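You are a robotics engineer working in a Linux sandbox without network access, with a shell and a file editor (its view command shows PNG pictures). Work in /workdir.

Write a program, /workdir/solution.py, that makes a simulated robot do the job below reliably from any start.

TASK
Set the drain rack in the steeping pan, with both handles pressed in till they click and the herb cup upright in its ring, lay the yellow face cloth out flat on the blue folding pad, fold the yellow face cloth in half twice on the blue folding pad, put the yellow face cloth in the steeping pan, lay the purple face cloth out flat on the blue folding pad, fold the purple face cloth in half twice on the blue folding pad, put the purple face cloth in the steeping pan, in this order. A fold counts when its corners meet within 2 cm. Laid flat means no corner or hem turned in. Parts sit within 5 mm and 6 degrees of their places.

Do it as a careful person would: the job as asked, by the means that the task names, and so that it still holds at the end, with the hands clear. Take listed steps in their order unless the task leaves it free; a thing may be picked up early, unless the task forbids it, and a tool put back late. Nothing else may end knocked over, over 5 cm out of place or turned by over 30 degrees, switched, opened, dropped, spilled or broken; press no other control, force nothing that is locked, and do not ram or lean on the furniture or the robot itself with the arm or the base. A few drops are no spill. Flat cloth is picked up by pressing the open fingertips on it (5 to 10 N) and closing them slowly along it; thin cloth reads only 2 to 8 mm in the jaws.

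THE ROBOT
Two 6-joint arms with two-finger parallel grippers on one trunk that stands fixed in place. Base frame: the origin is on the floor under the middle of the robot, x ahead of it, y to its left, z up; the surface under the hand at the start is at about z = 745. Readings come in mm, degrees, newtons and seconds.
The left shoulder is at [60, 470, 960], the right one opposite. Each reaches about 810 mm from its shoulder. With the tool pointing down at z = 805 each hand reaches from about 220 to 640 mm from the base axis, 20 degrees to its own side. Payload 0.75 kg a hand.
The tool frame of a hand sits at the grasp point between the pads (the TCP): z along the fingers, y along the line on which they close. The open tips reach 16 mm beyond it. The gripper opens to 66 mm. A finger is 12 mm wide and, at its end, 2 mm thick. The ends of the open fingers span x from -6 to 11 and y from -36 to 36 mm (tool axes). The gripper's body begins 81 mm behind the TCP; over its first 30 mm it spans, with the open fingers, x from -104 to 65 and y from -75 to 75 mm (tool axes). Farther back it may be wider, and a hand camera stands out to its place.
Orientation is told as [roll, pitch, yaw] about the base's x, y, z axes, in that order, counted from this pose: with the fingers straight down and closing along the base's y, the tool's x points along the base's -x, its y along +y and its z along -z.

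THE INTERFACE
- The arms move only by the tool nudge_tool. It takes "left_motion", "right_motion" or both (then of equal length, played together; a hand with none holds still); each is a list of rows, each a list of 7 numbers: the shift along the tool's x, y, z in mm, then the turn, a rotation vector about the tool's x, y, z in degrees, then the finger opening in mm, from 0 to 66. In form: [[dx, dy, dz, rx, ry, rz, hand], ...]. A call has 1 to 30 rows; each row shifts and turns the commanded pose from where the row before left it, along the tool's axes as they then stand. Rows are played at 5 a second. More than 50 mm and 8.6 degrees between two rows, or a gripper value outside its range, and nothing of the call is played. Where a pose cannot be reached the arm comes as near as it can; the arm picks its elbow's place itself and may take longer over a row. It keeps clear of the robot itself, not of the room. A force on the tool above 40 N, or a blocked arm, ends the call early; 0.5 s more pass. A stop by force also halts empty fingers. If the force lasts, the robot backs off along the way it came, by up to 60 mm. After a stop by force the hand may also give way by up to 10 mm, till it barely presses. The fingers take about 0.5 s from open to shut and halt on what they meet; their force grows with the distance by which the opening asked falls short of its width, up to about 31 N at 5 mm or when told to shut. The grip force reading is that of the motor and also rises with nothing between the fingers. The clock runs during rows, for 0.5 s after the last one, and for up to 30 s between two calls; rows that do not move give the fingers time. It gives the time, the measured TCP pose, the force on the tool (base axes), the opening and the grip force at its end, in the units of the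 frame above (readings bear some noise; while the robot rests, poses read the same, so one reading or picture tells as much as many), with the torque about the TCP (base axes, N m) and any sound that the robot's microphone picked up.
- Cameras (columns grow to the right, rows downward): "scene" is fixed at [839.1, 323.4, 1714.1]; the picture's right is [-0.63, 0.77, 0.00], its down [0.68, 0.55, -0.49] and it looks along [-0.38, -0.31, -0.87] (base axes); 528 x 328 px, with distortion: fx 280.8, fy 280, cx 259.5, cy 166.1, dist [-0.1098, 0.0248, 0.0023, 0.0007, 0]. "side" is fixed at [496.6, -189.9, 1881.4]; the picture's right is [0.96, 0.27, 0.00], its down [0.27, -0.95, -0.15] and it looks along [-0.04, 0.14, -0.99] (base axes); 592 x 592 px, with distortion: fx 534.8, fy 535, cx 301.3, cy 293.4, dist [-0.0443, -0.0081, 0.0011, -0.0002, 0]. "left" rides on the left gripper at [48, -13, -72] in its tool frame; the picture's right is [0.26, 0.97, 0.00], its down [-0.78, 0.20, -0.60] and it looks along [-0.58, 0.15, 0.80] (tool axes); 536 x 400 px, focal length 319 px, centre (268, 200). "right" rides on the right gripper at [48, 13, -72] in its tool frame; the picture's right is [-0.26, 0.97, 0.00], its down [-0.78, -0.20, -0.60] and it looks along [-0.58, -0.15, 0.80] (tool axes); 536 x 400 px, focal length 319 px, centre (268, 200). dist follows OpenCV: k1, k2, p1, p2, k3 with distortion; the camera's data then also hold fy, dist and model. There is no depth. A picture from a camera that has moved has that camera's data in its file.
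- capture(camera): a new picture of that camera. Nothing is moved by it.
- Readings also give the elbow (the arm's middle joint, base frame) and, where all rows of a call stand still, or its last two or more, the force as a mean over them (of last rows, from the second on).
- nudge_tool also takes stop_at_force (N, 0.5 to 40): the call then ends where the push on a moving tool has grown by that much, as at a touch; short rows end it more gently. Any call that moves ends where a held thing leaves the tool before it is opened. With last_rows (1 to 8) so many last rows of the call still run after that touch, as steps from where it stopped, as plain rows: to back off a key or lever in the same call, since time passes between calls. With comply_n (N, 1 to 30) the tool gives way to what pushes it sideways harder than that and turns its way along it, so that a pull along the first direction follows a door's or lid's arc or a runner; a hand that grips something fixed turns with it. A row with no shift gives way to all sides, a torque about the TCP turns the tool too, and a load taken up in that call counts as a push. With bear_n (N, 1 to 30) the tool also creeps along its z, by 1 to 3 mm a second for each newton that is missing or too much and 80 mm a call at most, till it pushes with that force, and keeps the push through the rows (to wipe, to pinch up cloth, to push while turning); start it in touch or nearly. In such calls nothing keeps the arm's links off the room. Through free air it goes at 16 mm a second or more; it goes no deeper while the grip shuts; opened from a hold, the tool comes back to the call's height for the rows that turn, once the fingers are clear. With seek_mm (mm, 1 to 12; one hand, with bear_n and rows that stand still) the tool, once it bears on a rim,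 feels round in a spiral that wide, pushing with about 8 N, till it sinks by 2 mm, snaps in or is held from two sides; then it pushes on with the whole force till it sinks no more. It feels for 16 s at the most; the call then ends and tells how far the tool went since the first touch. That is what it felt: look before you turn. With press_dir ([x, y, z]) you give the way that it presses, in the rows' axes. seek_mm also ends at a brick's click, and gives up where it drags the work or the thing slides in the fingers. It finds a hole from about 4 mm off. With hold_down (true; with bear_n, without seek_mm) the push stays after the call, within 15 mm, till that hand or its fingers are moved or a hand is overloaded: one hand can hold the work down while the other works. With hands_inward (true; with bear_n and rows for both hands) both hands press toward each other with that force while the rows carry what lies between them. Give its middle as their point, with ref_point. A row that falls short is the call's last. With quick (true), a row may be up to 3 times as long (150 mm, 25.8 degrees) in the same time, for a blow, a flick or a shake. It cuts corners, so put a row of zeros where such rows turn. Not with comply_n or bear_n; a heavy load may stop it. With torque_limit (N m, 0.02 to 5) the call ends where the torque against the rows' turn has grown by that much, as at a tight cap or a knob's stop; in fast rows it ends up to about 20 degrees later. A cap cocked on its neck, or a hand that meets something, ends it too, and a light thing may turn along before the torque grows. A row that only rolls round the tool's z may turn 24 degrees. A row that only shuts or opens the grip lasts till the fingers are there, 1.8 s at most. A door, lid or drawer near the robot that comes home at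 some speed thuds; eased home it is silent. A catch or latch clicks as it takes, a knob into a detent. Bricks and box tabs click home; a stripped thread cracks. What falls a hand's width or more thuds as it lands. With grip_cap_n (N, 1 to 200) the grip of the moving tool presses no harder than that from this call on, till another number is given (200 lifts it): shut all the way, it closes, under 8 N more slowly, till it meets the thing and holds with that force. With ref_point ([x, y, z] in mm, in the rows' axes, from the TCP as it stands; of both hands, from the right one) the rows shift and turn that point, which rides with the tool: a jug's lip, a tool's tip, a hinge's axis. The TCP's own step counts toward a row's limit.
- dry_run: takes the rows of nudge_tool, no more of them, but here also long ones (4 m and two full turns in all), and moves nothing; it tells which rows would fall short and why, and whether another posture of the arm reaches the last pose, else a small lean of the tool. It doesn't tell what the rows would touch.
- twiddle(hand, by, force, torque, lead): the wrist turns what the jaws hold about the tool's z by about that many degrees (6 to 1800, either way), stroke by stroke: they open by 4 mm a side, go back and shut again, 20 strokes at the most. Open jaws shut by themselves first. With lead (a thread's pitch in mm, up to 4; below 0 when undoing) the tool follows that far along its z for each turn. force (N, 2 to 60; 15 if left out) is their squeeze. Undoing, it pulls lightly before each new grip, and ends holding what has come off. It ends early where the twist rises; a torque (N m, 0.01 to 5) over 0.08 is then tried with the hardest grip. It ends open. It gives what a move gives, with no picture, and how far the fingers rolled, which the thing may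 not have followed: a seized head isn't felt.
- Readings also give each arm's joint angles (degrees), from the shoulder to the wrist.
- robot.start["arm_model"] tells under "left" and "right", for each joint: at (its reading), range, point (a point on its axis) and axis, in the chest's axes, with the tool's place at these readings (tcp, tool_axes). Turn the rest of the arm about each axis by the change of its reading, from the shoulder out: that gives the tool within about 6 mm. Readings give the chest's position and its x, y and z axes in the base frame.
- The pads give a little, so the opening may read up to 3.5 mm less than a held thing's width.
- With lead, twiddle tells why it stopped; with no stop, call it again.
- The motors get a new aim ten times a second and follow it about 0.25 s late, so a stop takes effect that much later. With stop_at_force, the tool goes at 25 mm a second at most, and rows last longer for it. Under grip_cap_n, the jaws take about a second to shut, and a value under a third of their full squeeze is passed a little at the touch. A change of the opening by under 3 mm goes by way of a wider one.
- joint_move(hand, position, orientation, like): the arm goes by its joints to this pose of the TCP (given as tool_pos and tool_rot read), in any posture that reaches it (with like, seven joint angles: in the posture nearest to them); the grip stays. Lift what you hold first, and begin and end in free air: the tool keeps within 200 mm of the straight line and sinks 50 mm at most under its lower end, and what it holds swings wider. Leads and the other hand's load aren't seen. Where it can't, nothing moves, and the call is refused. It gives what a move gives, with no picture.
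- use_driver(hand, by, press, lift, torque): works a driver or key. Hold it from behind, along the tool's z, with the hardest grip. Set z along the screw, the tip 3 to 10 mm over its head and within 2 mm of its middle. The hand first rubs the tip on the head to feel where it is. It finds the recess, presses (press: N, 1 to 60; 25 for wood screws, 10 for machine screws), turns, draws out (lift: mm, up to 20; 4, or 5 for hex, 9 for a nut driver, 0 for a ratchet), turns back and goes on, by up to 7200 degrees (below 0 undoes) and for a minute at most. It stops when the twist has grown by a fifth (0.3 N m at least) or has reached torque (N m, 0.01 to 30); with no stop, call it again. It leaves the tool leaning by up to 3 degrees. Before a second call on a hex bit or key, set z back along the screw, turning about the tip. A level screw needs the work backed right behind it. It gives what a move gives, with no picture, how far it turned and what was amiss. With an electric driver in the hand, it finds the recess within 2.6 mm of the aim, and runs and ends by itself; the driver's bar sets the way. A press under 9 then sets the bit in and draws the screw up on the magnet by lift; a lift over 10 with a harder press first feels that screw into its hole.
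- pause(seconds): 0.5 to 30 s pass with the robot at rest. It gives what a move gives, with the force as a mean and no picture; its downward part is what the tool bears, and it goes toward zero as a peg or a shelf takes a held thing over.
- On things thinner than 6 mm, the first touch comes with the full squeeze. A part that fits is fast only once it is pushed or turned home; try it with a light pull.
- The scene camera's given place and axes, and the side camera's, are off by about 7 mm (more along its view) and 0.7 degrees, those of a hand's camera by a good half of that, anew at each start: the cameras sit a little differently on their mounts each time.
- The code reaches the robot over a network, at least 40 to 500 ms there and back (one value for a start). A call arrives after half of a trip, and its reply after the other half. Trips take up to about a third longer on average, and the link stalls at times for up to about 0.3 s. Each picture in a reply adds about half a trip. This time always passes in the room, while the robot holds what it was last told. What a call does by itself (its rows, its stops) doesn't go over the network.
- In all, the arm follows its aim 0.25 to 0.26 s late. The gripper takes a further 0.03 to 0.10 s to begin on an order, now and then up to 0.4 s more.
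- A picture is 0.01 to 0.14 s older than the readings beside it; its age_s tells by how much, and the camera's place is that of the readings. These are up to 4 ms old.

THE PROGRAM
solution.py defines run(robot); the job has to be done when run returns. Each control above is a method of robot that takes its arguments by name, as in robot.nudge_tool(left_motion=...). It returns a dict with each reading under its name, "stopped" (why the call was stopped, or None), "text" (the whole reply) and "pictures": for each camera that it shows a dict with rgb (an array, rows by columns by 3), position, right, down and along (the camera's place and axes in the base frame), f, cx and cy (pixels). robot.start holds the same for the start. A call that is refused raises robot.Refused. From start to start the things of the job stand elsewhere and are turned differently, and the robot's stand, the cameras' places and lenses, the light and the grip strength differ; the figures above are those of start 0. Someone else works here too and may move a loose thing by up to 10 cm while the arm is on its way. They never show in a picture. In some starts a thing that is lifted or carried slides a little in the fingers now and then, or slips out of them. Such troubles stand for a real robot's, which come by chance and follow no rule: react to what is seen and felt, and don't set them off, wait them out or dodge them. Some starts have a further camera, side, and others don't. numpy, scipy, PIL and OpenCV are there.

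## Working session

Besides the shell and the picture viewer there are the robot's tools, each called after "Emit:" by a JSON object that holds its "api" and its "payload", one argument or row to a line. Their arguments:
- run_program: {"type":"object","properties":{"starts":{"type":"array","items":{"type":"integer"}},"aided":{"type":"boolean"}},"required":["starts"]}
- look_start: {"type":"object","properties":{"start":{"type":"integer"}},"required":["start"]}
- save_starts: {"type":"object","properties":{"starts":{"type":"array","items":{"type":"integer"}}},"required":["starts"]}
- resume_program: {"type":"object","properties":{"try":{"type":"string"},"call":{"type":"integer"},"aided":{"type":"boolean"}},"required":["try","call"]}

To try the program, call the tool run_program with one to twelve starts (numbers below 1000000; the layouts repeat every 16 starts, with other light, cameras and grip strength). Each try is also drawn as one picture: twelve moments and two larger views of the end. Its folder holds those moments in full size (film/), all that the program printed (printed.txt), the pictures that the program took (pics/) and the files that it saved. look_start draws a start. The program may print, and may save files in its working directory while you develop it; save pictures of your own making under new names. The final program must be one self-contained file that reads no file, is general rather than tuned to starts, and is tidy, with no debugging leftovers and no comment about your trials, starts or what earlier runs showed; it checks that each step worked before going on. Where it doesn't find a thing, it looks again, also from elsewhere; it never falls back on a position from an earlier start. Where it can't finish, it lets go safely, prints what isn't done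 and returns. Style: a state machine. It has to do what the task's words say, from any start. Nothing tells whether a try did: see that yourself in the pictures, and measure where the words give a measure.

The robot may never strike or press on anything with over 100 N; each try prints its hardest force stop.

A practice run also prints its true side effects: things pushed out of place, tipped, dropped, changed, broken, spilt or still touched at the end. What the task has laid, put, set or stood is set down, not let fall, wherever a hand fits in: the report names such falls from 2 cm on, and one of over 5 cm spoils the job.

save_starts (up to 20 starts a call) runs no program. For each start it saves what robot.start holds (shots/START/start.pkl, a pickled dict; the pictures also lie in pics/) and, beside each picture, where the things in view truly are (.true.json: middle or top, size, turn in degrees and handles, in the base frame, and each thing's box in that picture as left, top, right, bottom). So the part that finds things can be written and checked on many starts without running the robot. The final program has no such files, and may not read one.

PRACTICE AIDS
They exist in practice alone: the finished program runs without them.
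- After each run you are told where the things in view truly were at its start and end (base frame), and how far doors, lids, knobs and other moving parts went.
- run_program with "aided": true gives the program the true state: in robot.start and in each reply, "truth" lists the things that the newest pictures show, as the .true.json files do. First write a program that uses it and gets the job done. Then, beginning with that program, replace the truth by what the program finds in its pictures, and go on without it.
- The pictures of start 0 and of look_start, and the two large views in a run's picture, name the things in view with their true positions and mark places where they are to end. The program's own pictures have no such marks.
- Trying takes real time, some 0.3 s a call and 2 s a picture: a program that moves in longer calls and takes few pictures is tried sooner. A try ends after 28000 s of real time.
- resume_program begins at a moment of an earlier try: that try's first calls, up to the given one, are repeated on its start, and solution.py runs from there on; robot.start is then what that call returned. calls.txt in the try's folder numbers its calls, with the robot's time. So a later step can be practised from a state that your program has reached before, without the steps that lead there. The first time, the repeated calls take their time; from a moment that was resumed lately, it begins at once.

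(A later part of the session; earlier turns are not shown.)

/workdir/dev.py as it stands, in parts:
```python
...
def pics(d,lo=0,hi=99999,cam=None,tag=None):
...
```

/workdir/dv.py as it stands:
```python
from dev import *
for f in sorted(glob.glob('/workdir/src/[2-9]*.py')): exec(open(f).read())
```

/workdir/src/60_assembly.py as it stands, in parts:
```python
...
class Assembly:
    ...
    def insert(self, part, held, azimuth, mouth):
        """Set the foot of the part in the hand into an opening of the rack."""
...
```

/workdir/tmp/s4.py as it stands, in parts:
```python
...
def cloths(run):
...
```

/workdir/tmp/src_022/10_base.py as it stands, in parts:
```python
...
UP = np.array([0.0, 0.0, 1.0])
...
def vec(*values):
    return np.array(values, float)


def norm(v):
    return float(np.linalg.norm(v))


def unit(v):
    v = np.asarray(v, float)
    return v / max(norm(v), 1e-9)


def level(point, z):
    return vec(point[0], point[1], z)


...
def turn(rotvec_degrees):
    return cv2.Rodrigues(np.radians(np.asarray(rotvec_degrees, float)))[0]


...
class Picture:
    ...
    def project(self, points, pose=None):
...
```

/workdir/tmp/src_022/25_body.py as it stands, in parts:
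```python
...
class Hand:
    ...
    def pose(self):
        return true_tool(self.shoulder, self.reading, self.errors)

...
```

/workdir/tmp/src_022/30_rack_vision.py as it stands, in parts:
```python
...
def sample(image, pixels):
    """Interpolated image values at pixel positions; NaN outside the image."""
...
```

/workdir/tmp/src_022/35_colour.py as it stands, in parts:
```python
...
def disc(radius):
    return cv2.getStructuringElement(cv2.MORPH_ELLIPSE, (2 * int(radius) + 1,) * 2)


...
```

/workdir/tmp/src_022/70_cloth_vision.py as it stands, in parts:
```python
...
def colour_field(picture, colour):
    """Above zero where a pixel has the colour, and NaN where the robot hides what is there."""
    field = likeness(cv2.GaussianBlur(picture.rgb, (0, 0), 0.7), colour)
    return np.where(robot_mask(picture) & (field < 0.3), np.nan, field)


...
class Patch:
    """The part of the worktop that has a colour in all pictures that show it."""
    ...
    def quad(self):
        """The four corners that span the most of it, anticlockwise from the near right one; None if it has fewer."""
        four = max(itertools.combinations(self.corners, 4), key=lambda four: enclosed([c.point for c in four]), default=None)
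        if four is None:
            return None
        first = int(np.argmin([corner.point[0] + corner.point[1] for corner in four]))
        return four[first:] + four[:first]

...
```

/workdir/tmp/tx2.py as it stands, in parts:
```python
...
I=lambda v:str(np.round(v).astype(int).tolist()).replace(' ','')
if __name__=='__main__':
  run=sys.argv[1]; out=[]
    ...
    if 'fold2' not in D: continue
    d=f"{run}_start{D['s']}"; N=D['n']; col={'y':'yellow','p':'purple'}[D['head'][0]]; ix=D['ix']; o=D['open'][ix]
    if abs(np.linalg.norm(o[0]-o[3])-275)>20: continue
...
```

View /workdir/tmp/a.png

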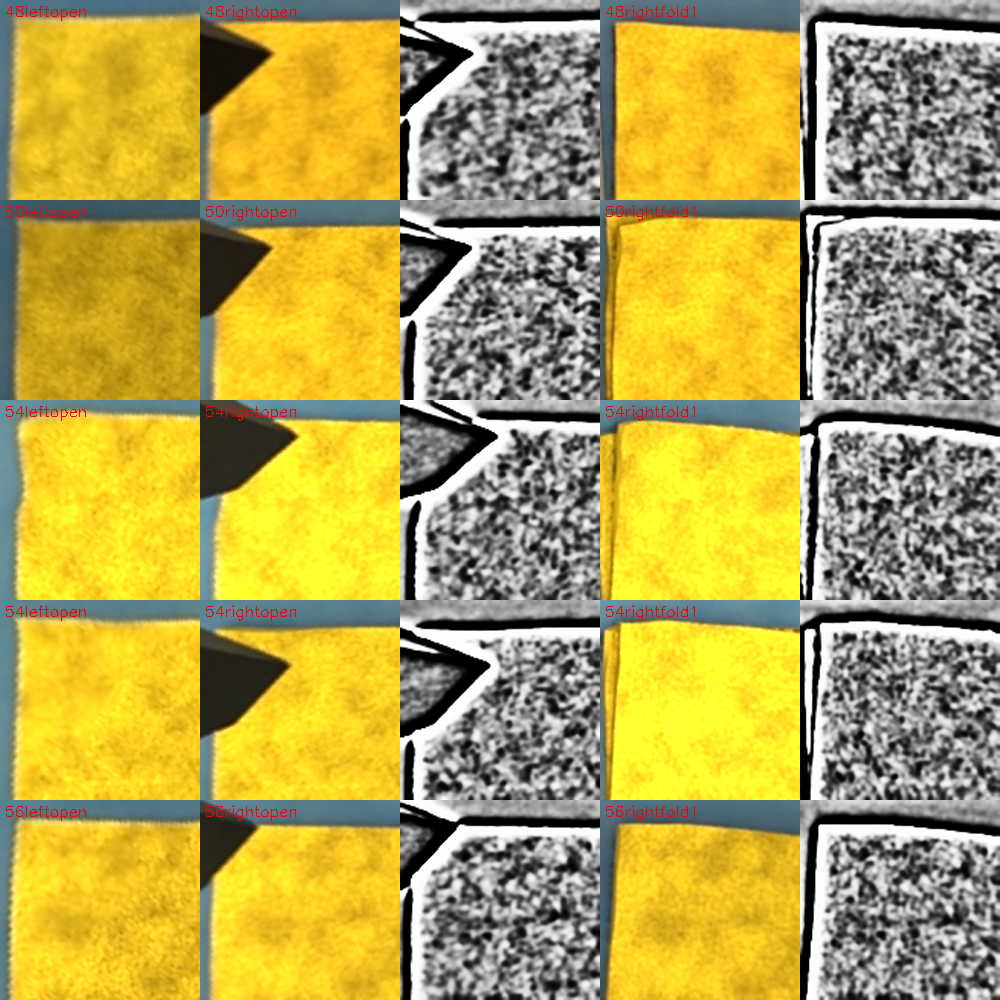

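```bash
cd /workdir; cat > src/72_weave.py <<'E'


# ---------------------------------------------------------------- finding a corner again by the cloth's pattern

SWATCH, SEARCH = 34, 40


def pattern(picture, cloth, middle, axes, half):
    """The cloth's mottle on a level grid of millimetres; zero where the picture shows something else."""
    steps = np.arange(-half, half + 1.0)
    pixels = picture.project(middle + np.dstack(np.meshgrid(steps, steps)) @ axes)
    shown = cv2.erode((sample(cloth, pixels) > 0.3).astype(np.uint8), disc(4)).astype(np.float32)
    bright = np.log(np.nan_to_num(sample(picture.rgb, pixels)).sum(-1) + 8).astype(np.float32)
    fine, coarse = (cv2.GaussianBlur(bright * shown, (0, 0), blur) / (cv2.GaussianBlur(shown, (0, 0), blur) + 1e-4) for blur in BLURS)
    mottle = (fine - coarse) * shown
    return np.tanh(mottle / (3 * np.abs(mottle).sum() / (shown.sum() + 1) + 1e-4)).astype(np.float32)

BLURS = (1.2, 5.0)

class Swatch:
    """The pattern beside one corner of a flat cloth. It shows on both faces; axes run along the corner's two hems."""

    def __init__(self, pictures, colour, corner, axes):
        self.colour, self.inset = colour, vec(1, 1) * (SWATCH + 4)
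        self.patterns = [pattern(picture, colour_field(picture, colour), corner + self.inset @ axes, axes, SWATCH + 10)[10:-10, 10:-10]
                         for picture in pictures]

    def match(self, picture, guess, axes):
        cloth, matches = colour_field(picture, self.colour), []
        for angle in range(-12, 13, 3):
            turned = axes @ turn(UP * angle).T
            middle = guess + self.inset @ axes
            around = pattern(picture, cloth, middle, turned, SWATCH + SEARCH)
            for known in self.patterns:
                scores = cv2.matchTemplate(around, known, cv2.TM_CCORR) / (0.14 * known.size)
                _, score, _, at = cv2.minMaxLoc(scores)
                matches.append((score, angle, middle + (vec(*at) - SEARCH) @ turned, -self.inset @ turned))
        return max(matches, key=lambda match: match[0])
E
cat > tmp/tx3.py <<'E'
from dv import *
import sys,time
sys.path.insert(0,'/workdir/tmp'); from s4 import cloths
import dv
def cross(ps,pts):
    A=0;B=0
    for p,x in zip(ps,pts):
        d=unit(x-p.pose.p); M=np.eye(3)-np.outer(d,d); A=A+M; B=B+M@x
    return np.linalg.solve(A,B)
I=lambda v:str(np.round(v).astype(int).tolist()).replace(' ','')
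if __name__=='__main__':
  run=sys.argv[1]; out=[]; t0=time.time()
  for D in cloths(run):
    if 'fold2' not in D: continue
    d=f"{run}_start{D['s']}"; N=D['n']; col={'y':'yellow','p':'purple'}[D['head'][0]]; ix=D['ix']; o=D['open'][ix]
    if abs(np.linalg.norm(o[0]-o[3])-275)>20: continue
    P0,P1,P2=[pics(d,N[k]-1,N[k]) for k in('open','fold1','fold2')]
    if min(map(len,(P0,P1,P2)))<2: continue
    q=[c.point+(0,0,1) for c in Patch(P0,col).quad()]; s=D['s']+col[0]; off=np.median(o[:,:2]-np.array(q)[:,:2],0)
    for k,near,side,P,key,z in((1,0,2,P1,'fold1',761),(2,3,1,P1,'fold1',761),(3,0,2,P2,'fold2',771)):
        if key=='fold1': u,v=unit(q[near]-q[k]),unit(q[side]-q[k]); U,V=-u,v; g=level(q[near],z)
        else: u,v=unit(q[2]-q[3]),unit(q[0]-q[3]); U,V=u,-v; g=level(D['Q']['fold2'][0],z)
        S=Swatch(P0,col,q[k],np.array([u,v]))
        R=[S.match(b,g,np.array([U,V])) for b in P]; t=D[key][ix[k]][:2]-off
        X=cross(P,[r[2] for r in R]); own=R[k!=2]; arm=(R[0][3]+R[1][3])/2
        s+=f" | {R[0][0]:.2f} {R[1][0]:.2f} a{own[1]:3d} m{I((own[2]+own[3])[:2]-t)} s{I((X+arm)[:2]-t)} z{X[2]-752:.0f}"
    print(s)
  print(time.time()-t0)
E
timeout 500 ./py tmp/tx3.py 024
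```

```text
48y | 0.67 0.71 a  3 m[1,2] s[2,3] z7 | 0.64 0.70 a  6 m[-2,4] s[-2,3] z7 | 0.31 0.26 a  3 m[-2,0] s[0,0] z17
48y | 0.56 0.54 a  3 m[-2,-4] s[-1,-3] z5 | 0.62 0.64 a  6 m[-2,-1] s[0,-1] z7 | 0.48 0.37 a  9 m[-4,-2] s[-3,-1] z17
48y | 0.63 0.61 a  6 m[5,-1] s[4,1] z7 | 0.65 0.64 a  3 m[-2,-2] s[-1,-2] z6 | 0.30 0.25 a  0 m[-45,-13] s[-15,-5] z1
48y | 0.68 0.67 a  0 m[-1,0] s[-1,1] z7 | 0.65 0.67 a  3 m[-1,1] s[1,0] z6 | 0.44 0.34 a  3 m[1,1] s[1,1] z18
49p | 0.67 0.63 a  0 m[0,-3] s[1,-3] z6 | 0.62 0.63 a  3 m[-2,3] s[-1,2] z6 | 0.44 0.36 a  3 m[4,-2] s[4,-2] z18
50y | 0.22 0.23 a  9 m[-56,1] s[-35,29] z-43 | 0.25 0.28 a  6 m[-64,2] s[-64,3] z11 | 0.43 0.29 a  0 m[-5,2] s[-4,3] z18
50y | 0.56 0.45 a  0 m[-8,-5] s[-6,-4] z6 | 0.49 0.55 a  0 m[-4,-3] s[-3,-3] z8 | 0.43 0.32 a  0 m[-4,1] s[-2,1] z18
52y | 0.55 0.42 a  0 m[-3,3] s[-3,3] z8 | 0.56 0.58 a  6 m[0,-2] s[1,-2] z7 | 0.47 0.31 a  0 m[1,-2] s[0,-2] z20
52y | 0.27 0.23 a -3 m[-66,3] s[-69,0] z18 | 0.21 0.22 a-12 m[-36,-26] s[-45,-21] z46 | 0.39 0.27 a -3 m[-38,-46] s[-7,-25] z-18
52y | 0.58 0.53 a  3 m[-5,-2] s[-6,-1] z8 | 0.63 0.60 a  6 m[-5,-1] s[-4,-1] z8 | 0.21 0.22 a 12 m[-10,0] s[-14,9] z20
52y | 0.43 0.32 a 12 m[4,0] s[5,0] z8 | 0.62 0.58 a  6 m[2,-3] s[2,-3] z8 | 0.65 0.41 a  0 m[-3,0] s[-3,0] z19
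53p | 0.46 0.41 a  0 m[-2,-3] s[-1,-3] z6 | 0.39 0.41 a  3 m[-3,1] s[-1,2] z7 | 0.36 0.31 a  3 m[0,-7] s[2,-5] z16
54y | 0.47 0.44 a  0 m[-1,-2] s[0,-2] z7 | 0.44 0.50 a  0 m[-6,3] s[-6,2] z7 | 0.38 0.30 a  0 m[-4,-1] s[-2,-2] z18
54y | 0.54 0.50 a  0 m[-14,3] s[-12,4] z7 | 0.45 0.60 a  3 m[-4,-3] s[-3,-2] z7 | 0.31 0.27 a  0 m[-1,0] s[-1,1] z17
54y | 0.54 0.51 a  3 m[-3,-3] s[-3,-3] z7 | 0.67 0.70 a  3 m[-5,0] s[-4,0] z7 | 0.26 0.23 a 12 m[-28,-14] s[-11,-5] z13
54y | 0.19 0.21 a  3 m[-39,6] s[-42,3] z18 | 0.19 0.20 a  6 m[-51,-28] s[-53,-31] z7 | 0.27 0.27 a  9 m[72,-165] s[68,-162] z7
54y | 0.46 0.50 a  0 m[-3,0] s[-2,0] z7 | 0.49 0.55 a 12 m[-7,-2] s[-4,1] z8 | 0.43 0.35 a 12 m[0,1] s[1,1] z18
56y | 0.56 0.52 a  3 m[-2,2] s[-1,2] z6 | 0.53 0.72 a  6 m[1,0] s[3,0] z7 | 0.42 0.28 a  3 m[-4,4] s[-3,3] z19
56y | 0.28 0.23 a -3 m[-43,1] s[-41,-3] z13 | 0.25 0.27 a 12 m[-72,-9] s[-66,-3] z11 | 0.37 0.23 a  0 m[-2,3] s[-5,-4] z32
56y | 0.18 0.15 a-12 m[-40,1] s[-3,9] z-74 | 0.28 0.25 a  3 m[-65,5] s[-61,2] z-3 | 0.48 0.31 a  0 m[1,3] s[0,0] z25
56y | 0.50 0.56 a -3 m[1,0] s[2,1] z7 | 0.51 0.65 a  3 m[-4,1] s[-1,1] z7 | 0.38 0.33 a  0 m[3,1] s[4,1] z18
56y | 0.62 0.66 a  0 m[-3,0] s[0,-1] z5 | 0.50 0.57 a  3 m[-1,0] s[0,-1] z7 | 0.42 0.31 a  6 m[-3,2] s[-1,1] z17
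58y | 0.59 0.35 a  6 m[-6,-3] s[-6,-1] z7 | 0.63 0.51 a  6 m[-6,-4] s[-6,-4] z7 | 0.44 0.28 a 12 m[-3,0] s[-2,1] z18
58y | 0.67 0.52 a  0 m[-1,3] s[1,2] z8 | 0.56 0.46 a  3 m[-5,-3] s[-4,-3] z7 | 0.25 0.28 a  9 m[-29,-13] s[-24,-8] z5
10.798688173294067
```

```bash
cd /workdir; sed -i 's|scores = cv2.matchTemplate(around, known, cv2.TM_CCORR) / (0.14 \* known.size)|scores = cv2.matchTemplate(around, known, cv2.TM_CCORR) / (known.size * around[around != 0].std() * known[known != 0].std() + 1e-3)|' src/72_weave.py; cat > tmp/tx4.py <<'E'
import dv
from dv import *
import sys,time
sys.path.insert(0,'/workdir/tmp'); from s4 import cloths
from tx3 import cross
C=[]
for run in('024','021'):
  for D in cloths(run):
    if 'fold2' not in D: continue
    d=f"{run}_start{D['s']}"; N=D['n']; col={'y':'yellow','p':'purple'}[D['head'][0]]; ix=D['ix']; o=D['open'][ix]
    if abs(np.linalg.norm(o[0]-o[3])-275)>20: continue
    P0,P1,P2=[pics(d,N[k]-1,N[k]) for k in('open','fold1','fold2')]
    if min(map(len,(P0,P1,P2)))<2: continue
    q=[c.point+(0,0,1) for c in Patch(P0,col).quad()]; off=np.median(o[:,:2]-np.array(q)[:,:2],0)
    for k,near,side,P,key,z in((1,0,2,P1,'fold1',759),(2,3,1,P1,'fold1',759),(3,0,2,P2,'fold2',770)):
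        if key=='fold1': u,v=unit(q[near]-q[k]),unit(q[side]-q[k]); U,V=-u,v; g=level(q[near],z)
        else: u,v=unit(q[2]-q[3]),unit(q[0]-q[3]); U,V=u,-v; g=level(D['Q']['fold2'][0],z)
        t=D[key][ix[k]][:2]-off
        if norm(t-g[:2])<30 and (key=='fold1' or max(norm((D['fold1'][ix[a]]-D['fold1'][ix[b]])[:2]) for a,b in((0,1),(2,3)))<32): C.append((key,col,P0,q[k],np.array([u,v]),P,g,np.array([U,V]),t,int(k!=2)))
print(len(C))
for sw,bl in((24,(1,4)),(24,(.8,2.5)),(30,(1,4)),(30,(.8,2.5)),(30,(1,3)),(20,(.8,2.5))):
    dv.SWATCH=sw; dv.BLURS=bl; R={'fold1':[],'fold2':[]}; F=[]
    for n,(key,col,P0,c,ax,P,g,AX,t,own) in enumerate(C):
        S=Swatch(P0,col,c,ax); r=S.match(P[own],g,AX); R[key].append((r[0],*((r[2]+r[3])[:2]-t)))
        if n%3==0: F.append(Swatch(P0,col,c+ax[1]*120,ax).match(P[own],g,AX)[0])
    s=f'{sw} {bl} false max {max(F):.2f}'
    for key,r in R.items():
        r=np.array(r); ok=np.abs(r[:,1:]).max(1)<12; s+=f' | {key} bad {(~ok).sum()}/{len(r)} {np.round(r[~ok,0],2)} score {np.percentile(r[ok,0],[0,10,50]).round(2)} mean {r[ok,1:].mean(0).round(1)} sd {r[ok,1:].std(0).round(1)}'
    print(s,flush=True)
E
timeout 550 ./py tmp/tx4.py
```

```text
72
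24 (1, 4) false max 0.36 | fold1 bad 8/50 [ nan 0.3  0.3   nan  nan  nan 0.26 0.29] score [0.29 0.37 0.48] mean [-1.  -0.4] sd [3.2 1.7] | fold2 bad 7/22 [0.32 0.45 0.27 0.33 0.2  0.34 0.4 ] score [0.27 0.33 0.38] mean [-0.3  0.8] sd [1.7 1.4]
24 (0.8, 2.5) false max 0.28 | fold1 bad 8/50 [ nan 0.26 0.26  nan  nan  nan 0.26 0.26] score [0.23 0.28 0.39] mean [-0.7 -1.1] sd [2.8 2.2] | fold2 bad 3/22 [0.28 0.3  0.34] score [0.23 0.24 0.34] mean [-0.2  0.9] sd [1.1 1.7]
30 (1, 4) false max 0.28 | fold1 bad 5/50 [ nan  nan  nan  nan 0.23] score [0.29 0.38 0.48] mean [-1.4 -0.7] sd [3.4 2.1] | fold2 bad 1/22 [0.29] score [0.2  0.27 0.36] mean [-1.3  0.8] sd [1.9 1.9]
30 (0.8, 2.5) false max 0.23 | fold1 bad 5/50 [nan nan nan nan 0.2] score [0.22 0.29 0.39] mean [-1.4 -0.5] sd [3.3 2.3] | fold2 bad 1/22 [0.21] score [0.2  0.21 0.3 ] mean [-1.3  0.8] sd [1.9 1.8]
30 (1, 3) false max 0.24 | fold1 bad 5/50 [ nan  nan  nan  nan 0.23] score [0.25 0.33 0.44] mean [-1.4 -0.4] sd [3.3 2.2] | fold2 bad 1/22 [0.26] score [0.2  0.24 0.31] mean [-1.3  0.8] sd [1.9 1.9]
20 (0.8, 2.5) false max 0.34 | fold1 bad 16/50 [ nan 0.29 0.32 0.22 0.18  nan  nan  nan  nan  nan 0.29 0.36 0.27  nan 0.29 0.27] score [0.23 0.3  0.39] mean [-0.8 -0.3] sd [3.3 1.9] | fold2 bad 8/22 [0.35 0.26 0.25 0.23 0.34 0.35 0.34 0.33] score [0.3  0.33 0.41] mean [-0.1  1.3] sd [1.4 1.2]
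numpy/_core/_methods.py:222: RuntimeWarning: Degrees of freedom <= 0 for slice
  ret = _var(a, axis=axis, dtype=dtype, out=out, ddof=ddof,
numpy/_core/_methods.py:180: RuntimeWarning: invalid value encountered in divide
  arrmean = um.true_divide(arrmean, div, out=arrmean,
numpy/_core/_methods.py:214: RuntimeWarning: invalid value encountered in divide
  ret = ret.dtype.type(ret / rcount)
```

```bash
cd /workdir; sed -i 's|scores = cv2.matchTemplate(around, known, cv2.TM_CCORR) /.*|scores = cv2.matchTemplate(around, known, cv2.TM_CCORR_NORMED)|' src/72_weave.py; sed -i 's/for sw,bl in(.*/for sw,bl in((24,(1,4)),(30,(1,4)),(30,(.8,2.5)),(30,(1,3)),(27,(1,3))):/' tmp/tx4.py; timeout 550 ./py tmp/tx4.py 2>&1 | cut -c1-260
```

```text
72
24 (1, 4) false max 0.34 | fold1 bad 5/50 [0.36 0.34 0.26 0.35 0.6 ] score [0.31 0.43 0.57] mean [-0.6 -1.1] sd [2.9 2.3] | fold2 bad 1/22 [0.25] score [0.35 0.43 0.56] mean [-0.2  1.4] sd [1.8 2.2]
30 (1, 4) false max 0.29 | fold1 bad 0/50 [] score [0.23 0.43 0.56] mean [-1.3 -0.8] sd [3.2 2.3] | fold2 bad 0/22 [] score [0.22 0.41 0.52] mean [-0.8  0.9] sd [1.9 1.9]
30 (0.8, 2.5) false max 0.22 | fold1 bad 1/50 [0.18] score [0.27 0.35 0.45] mean [-1.5 -0.6] sd [3.2 2.6] | fold2 bad 0/22 [] score [0.23 0.31 0.41] mean [-0.9  0.8] sd [1.8 1.9]
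30 (1, 3) false max 0.25 | fold1 bad 0/50 [] score [0.2 0.4 0.5] mean [-1.3 -0.7] sd [3.2 2.5] | fold2 bad 0/22 [] score [0.23 0.34 0.47] mean [-0.9  0.7] sd [1.9 2.1]
27 (1, 3) false max 0.29 | fold1 bad 2/50 [0.23 0.29] score [0.3  0.4  0.51] mean [-1.3 -0.9] sd [3.1 2.4] | fold2 bad 0/22 [] score [0.23 0.4  0.51] mean [-0.7  1. ] sd [1.8 1.6]
```

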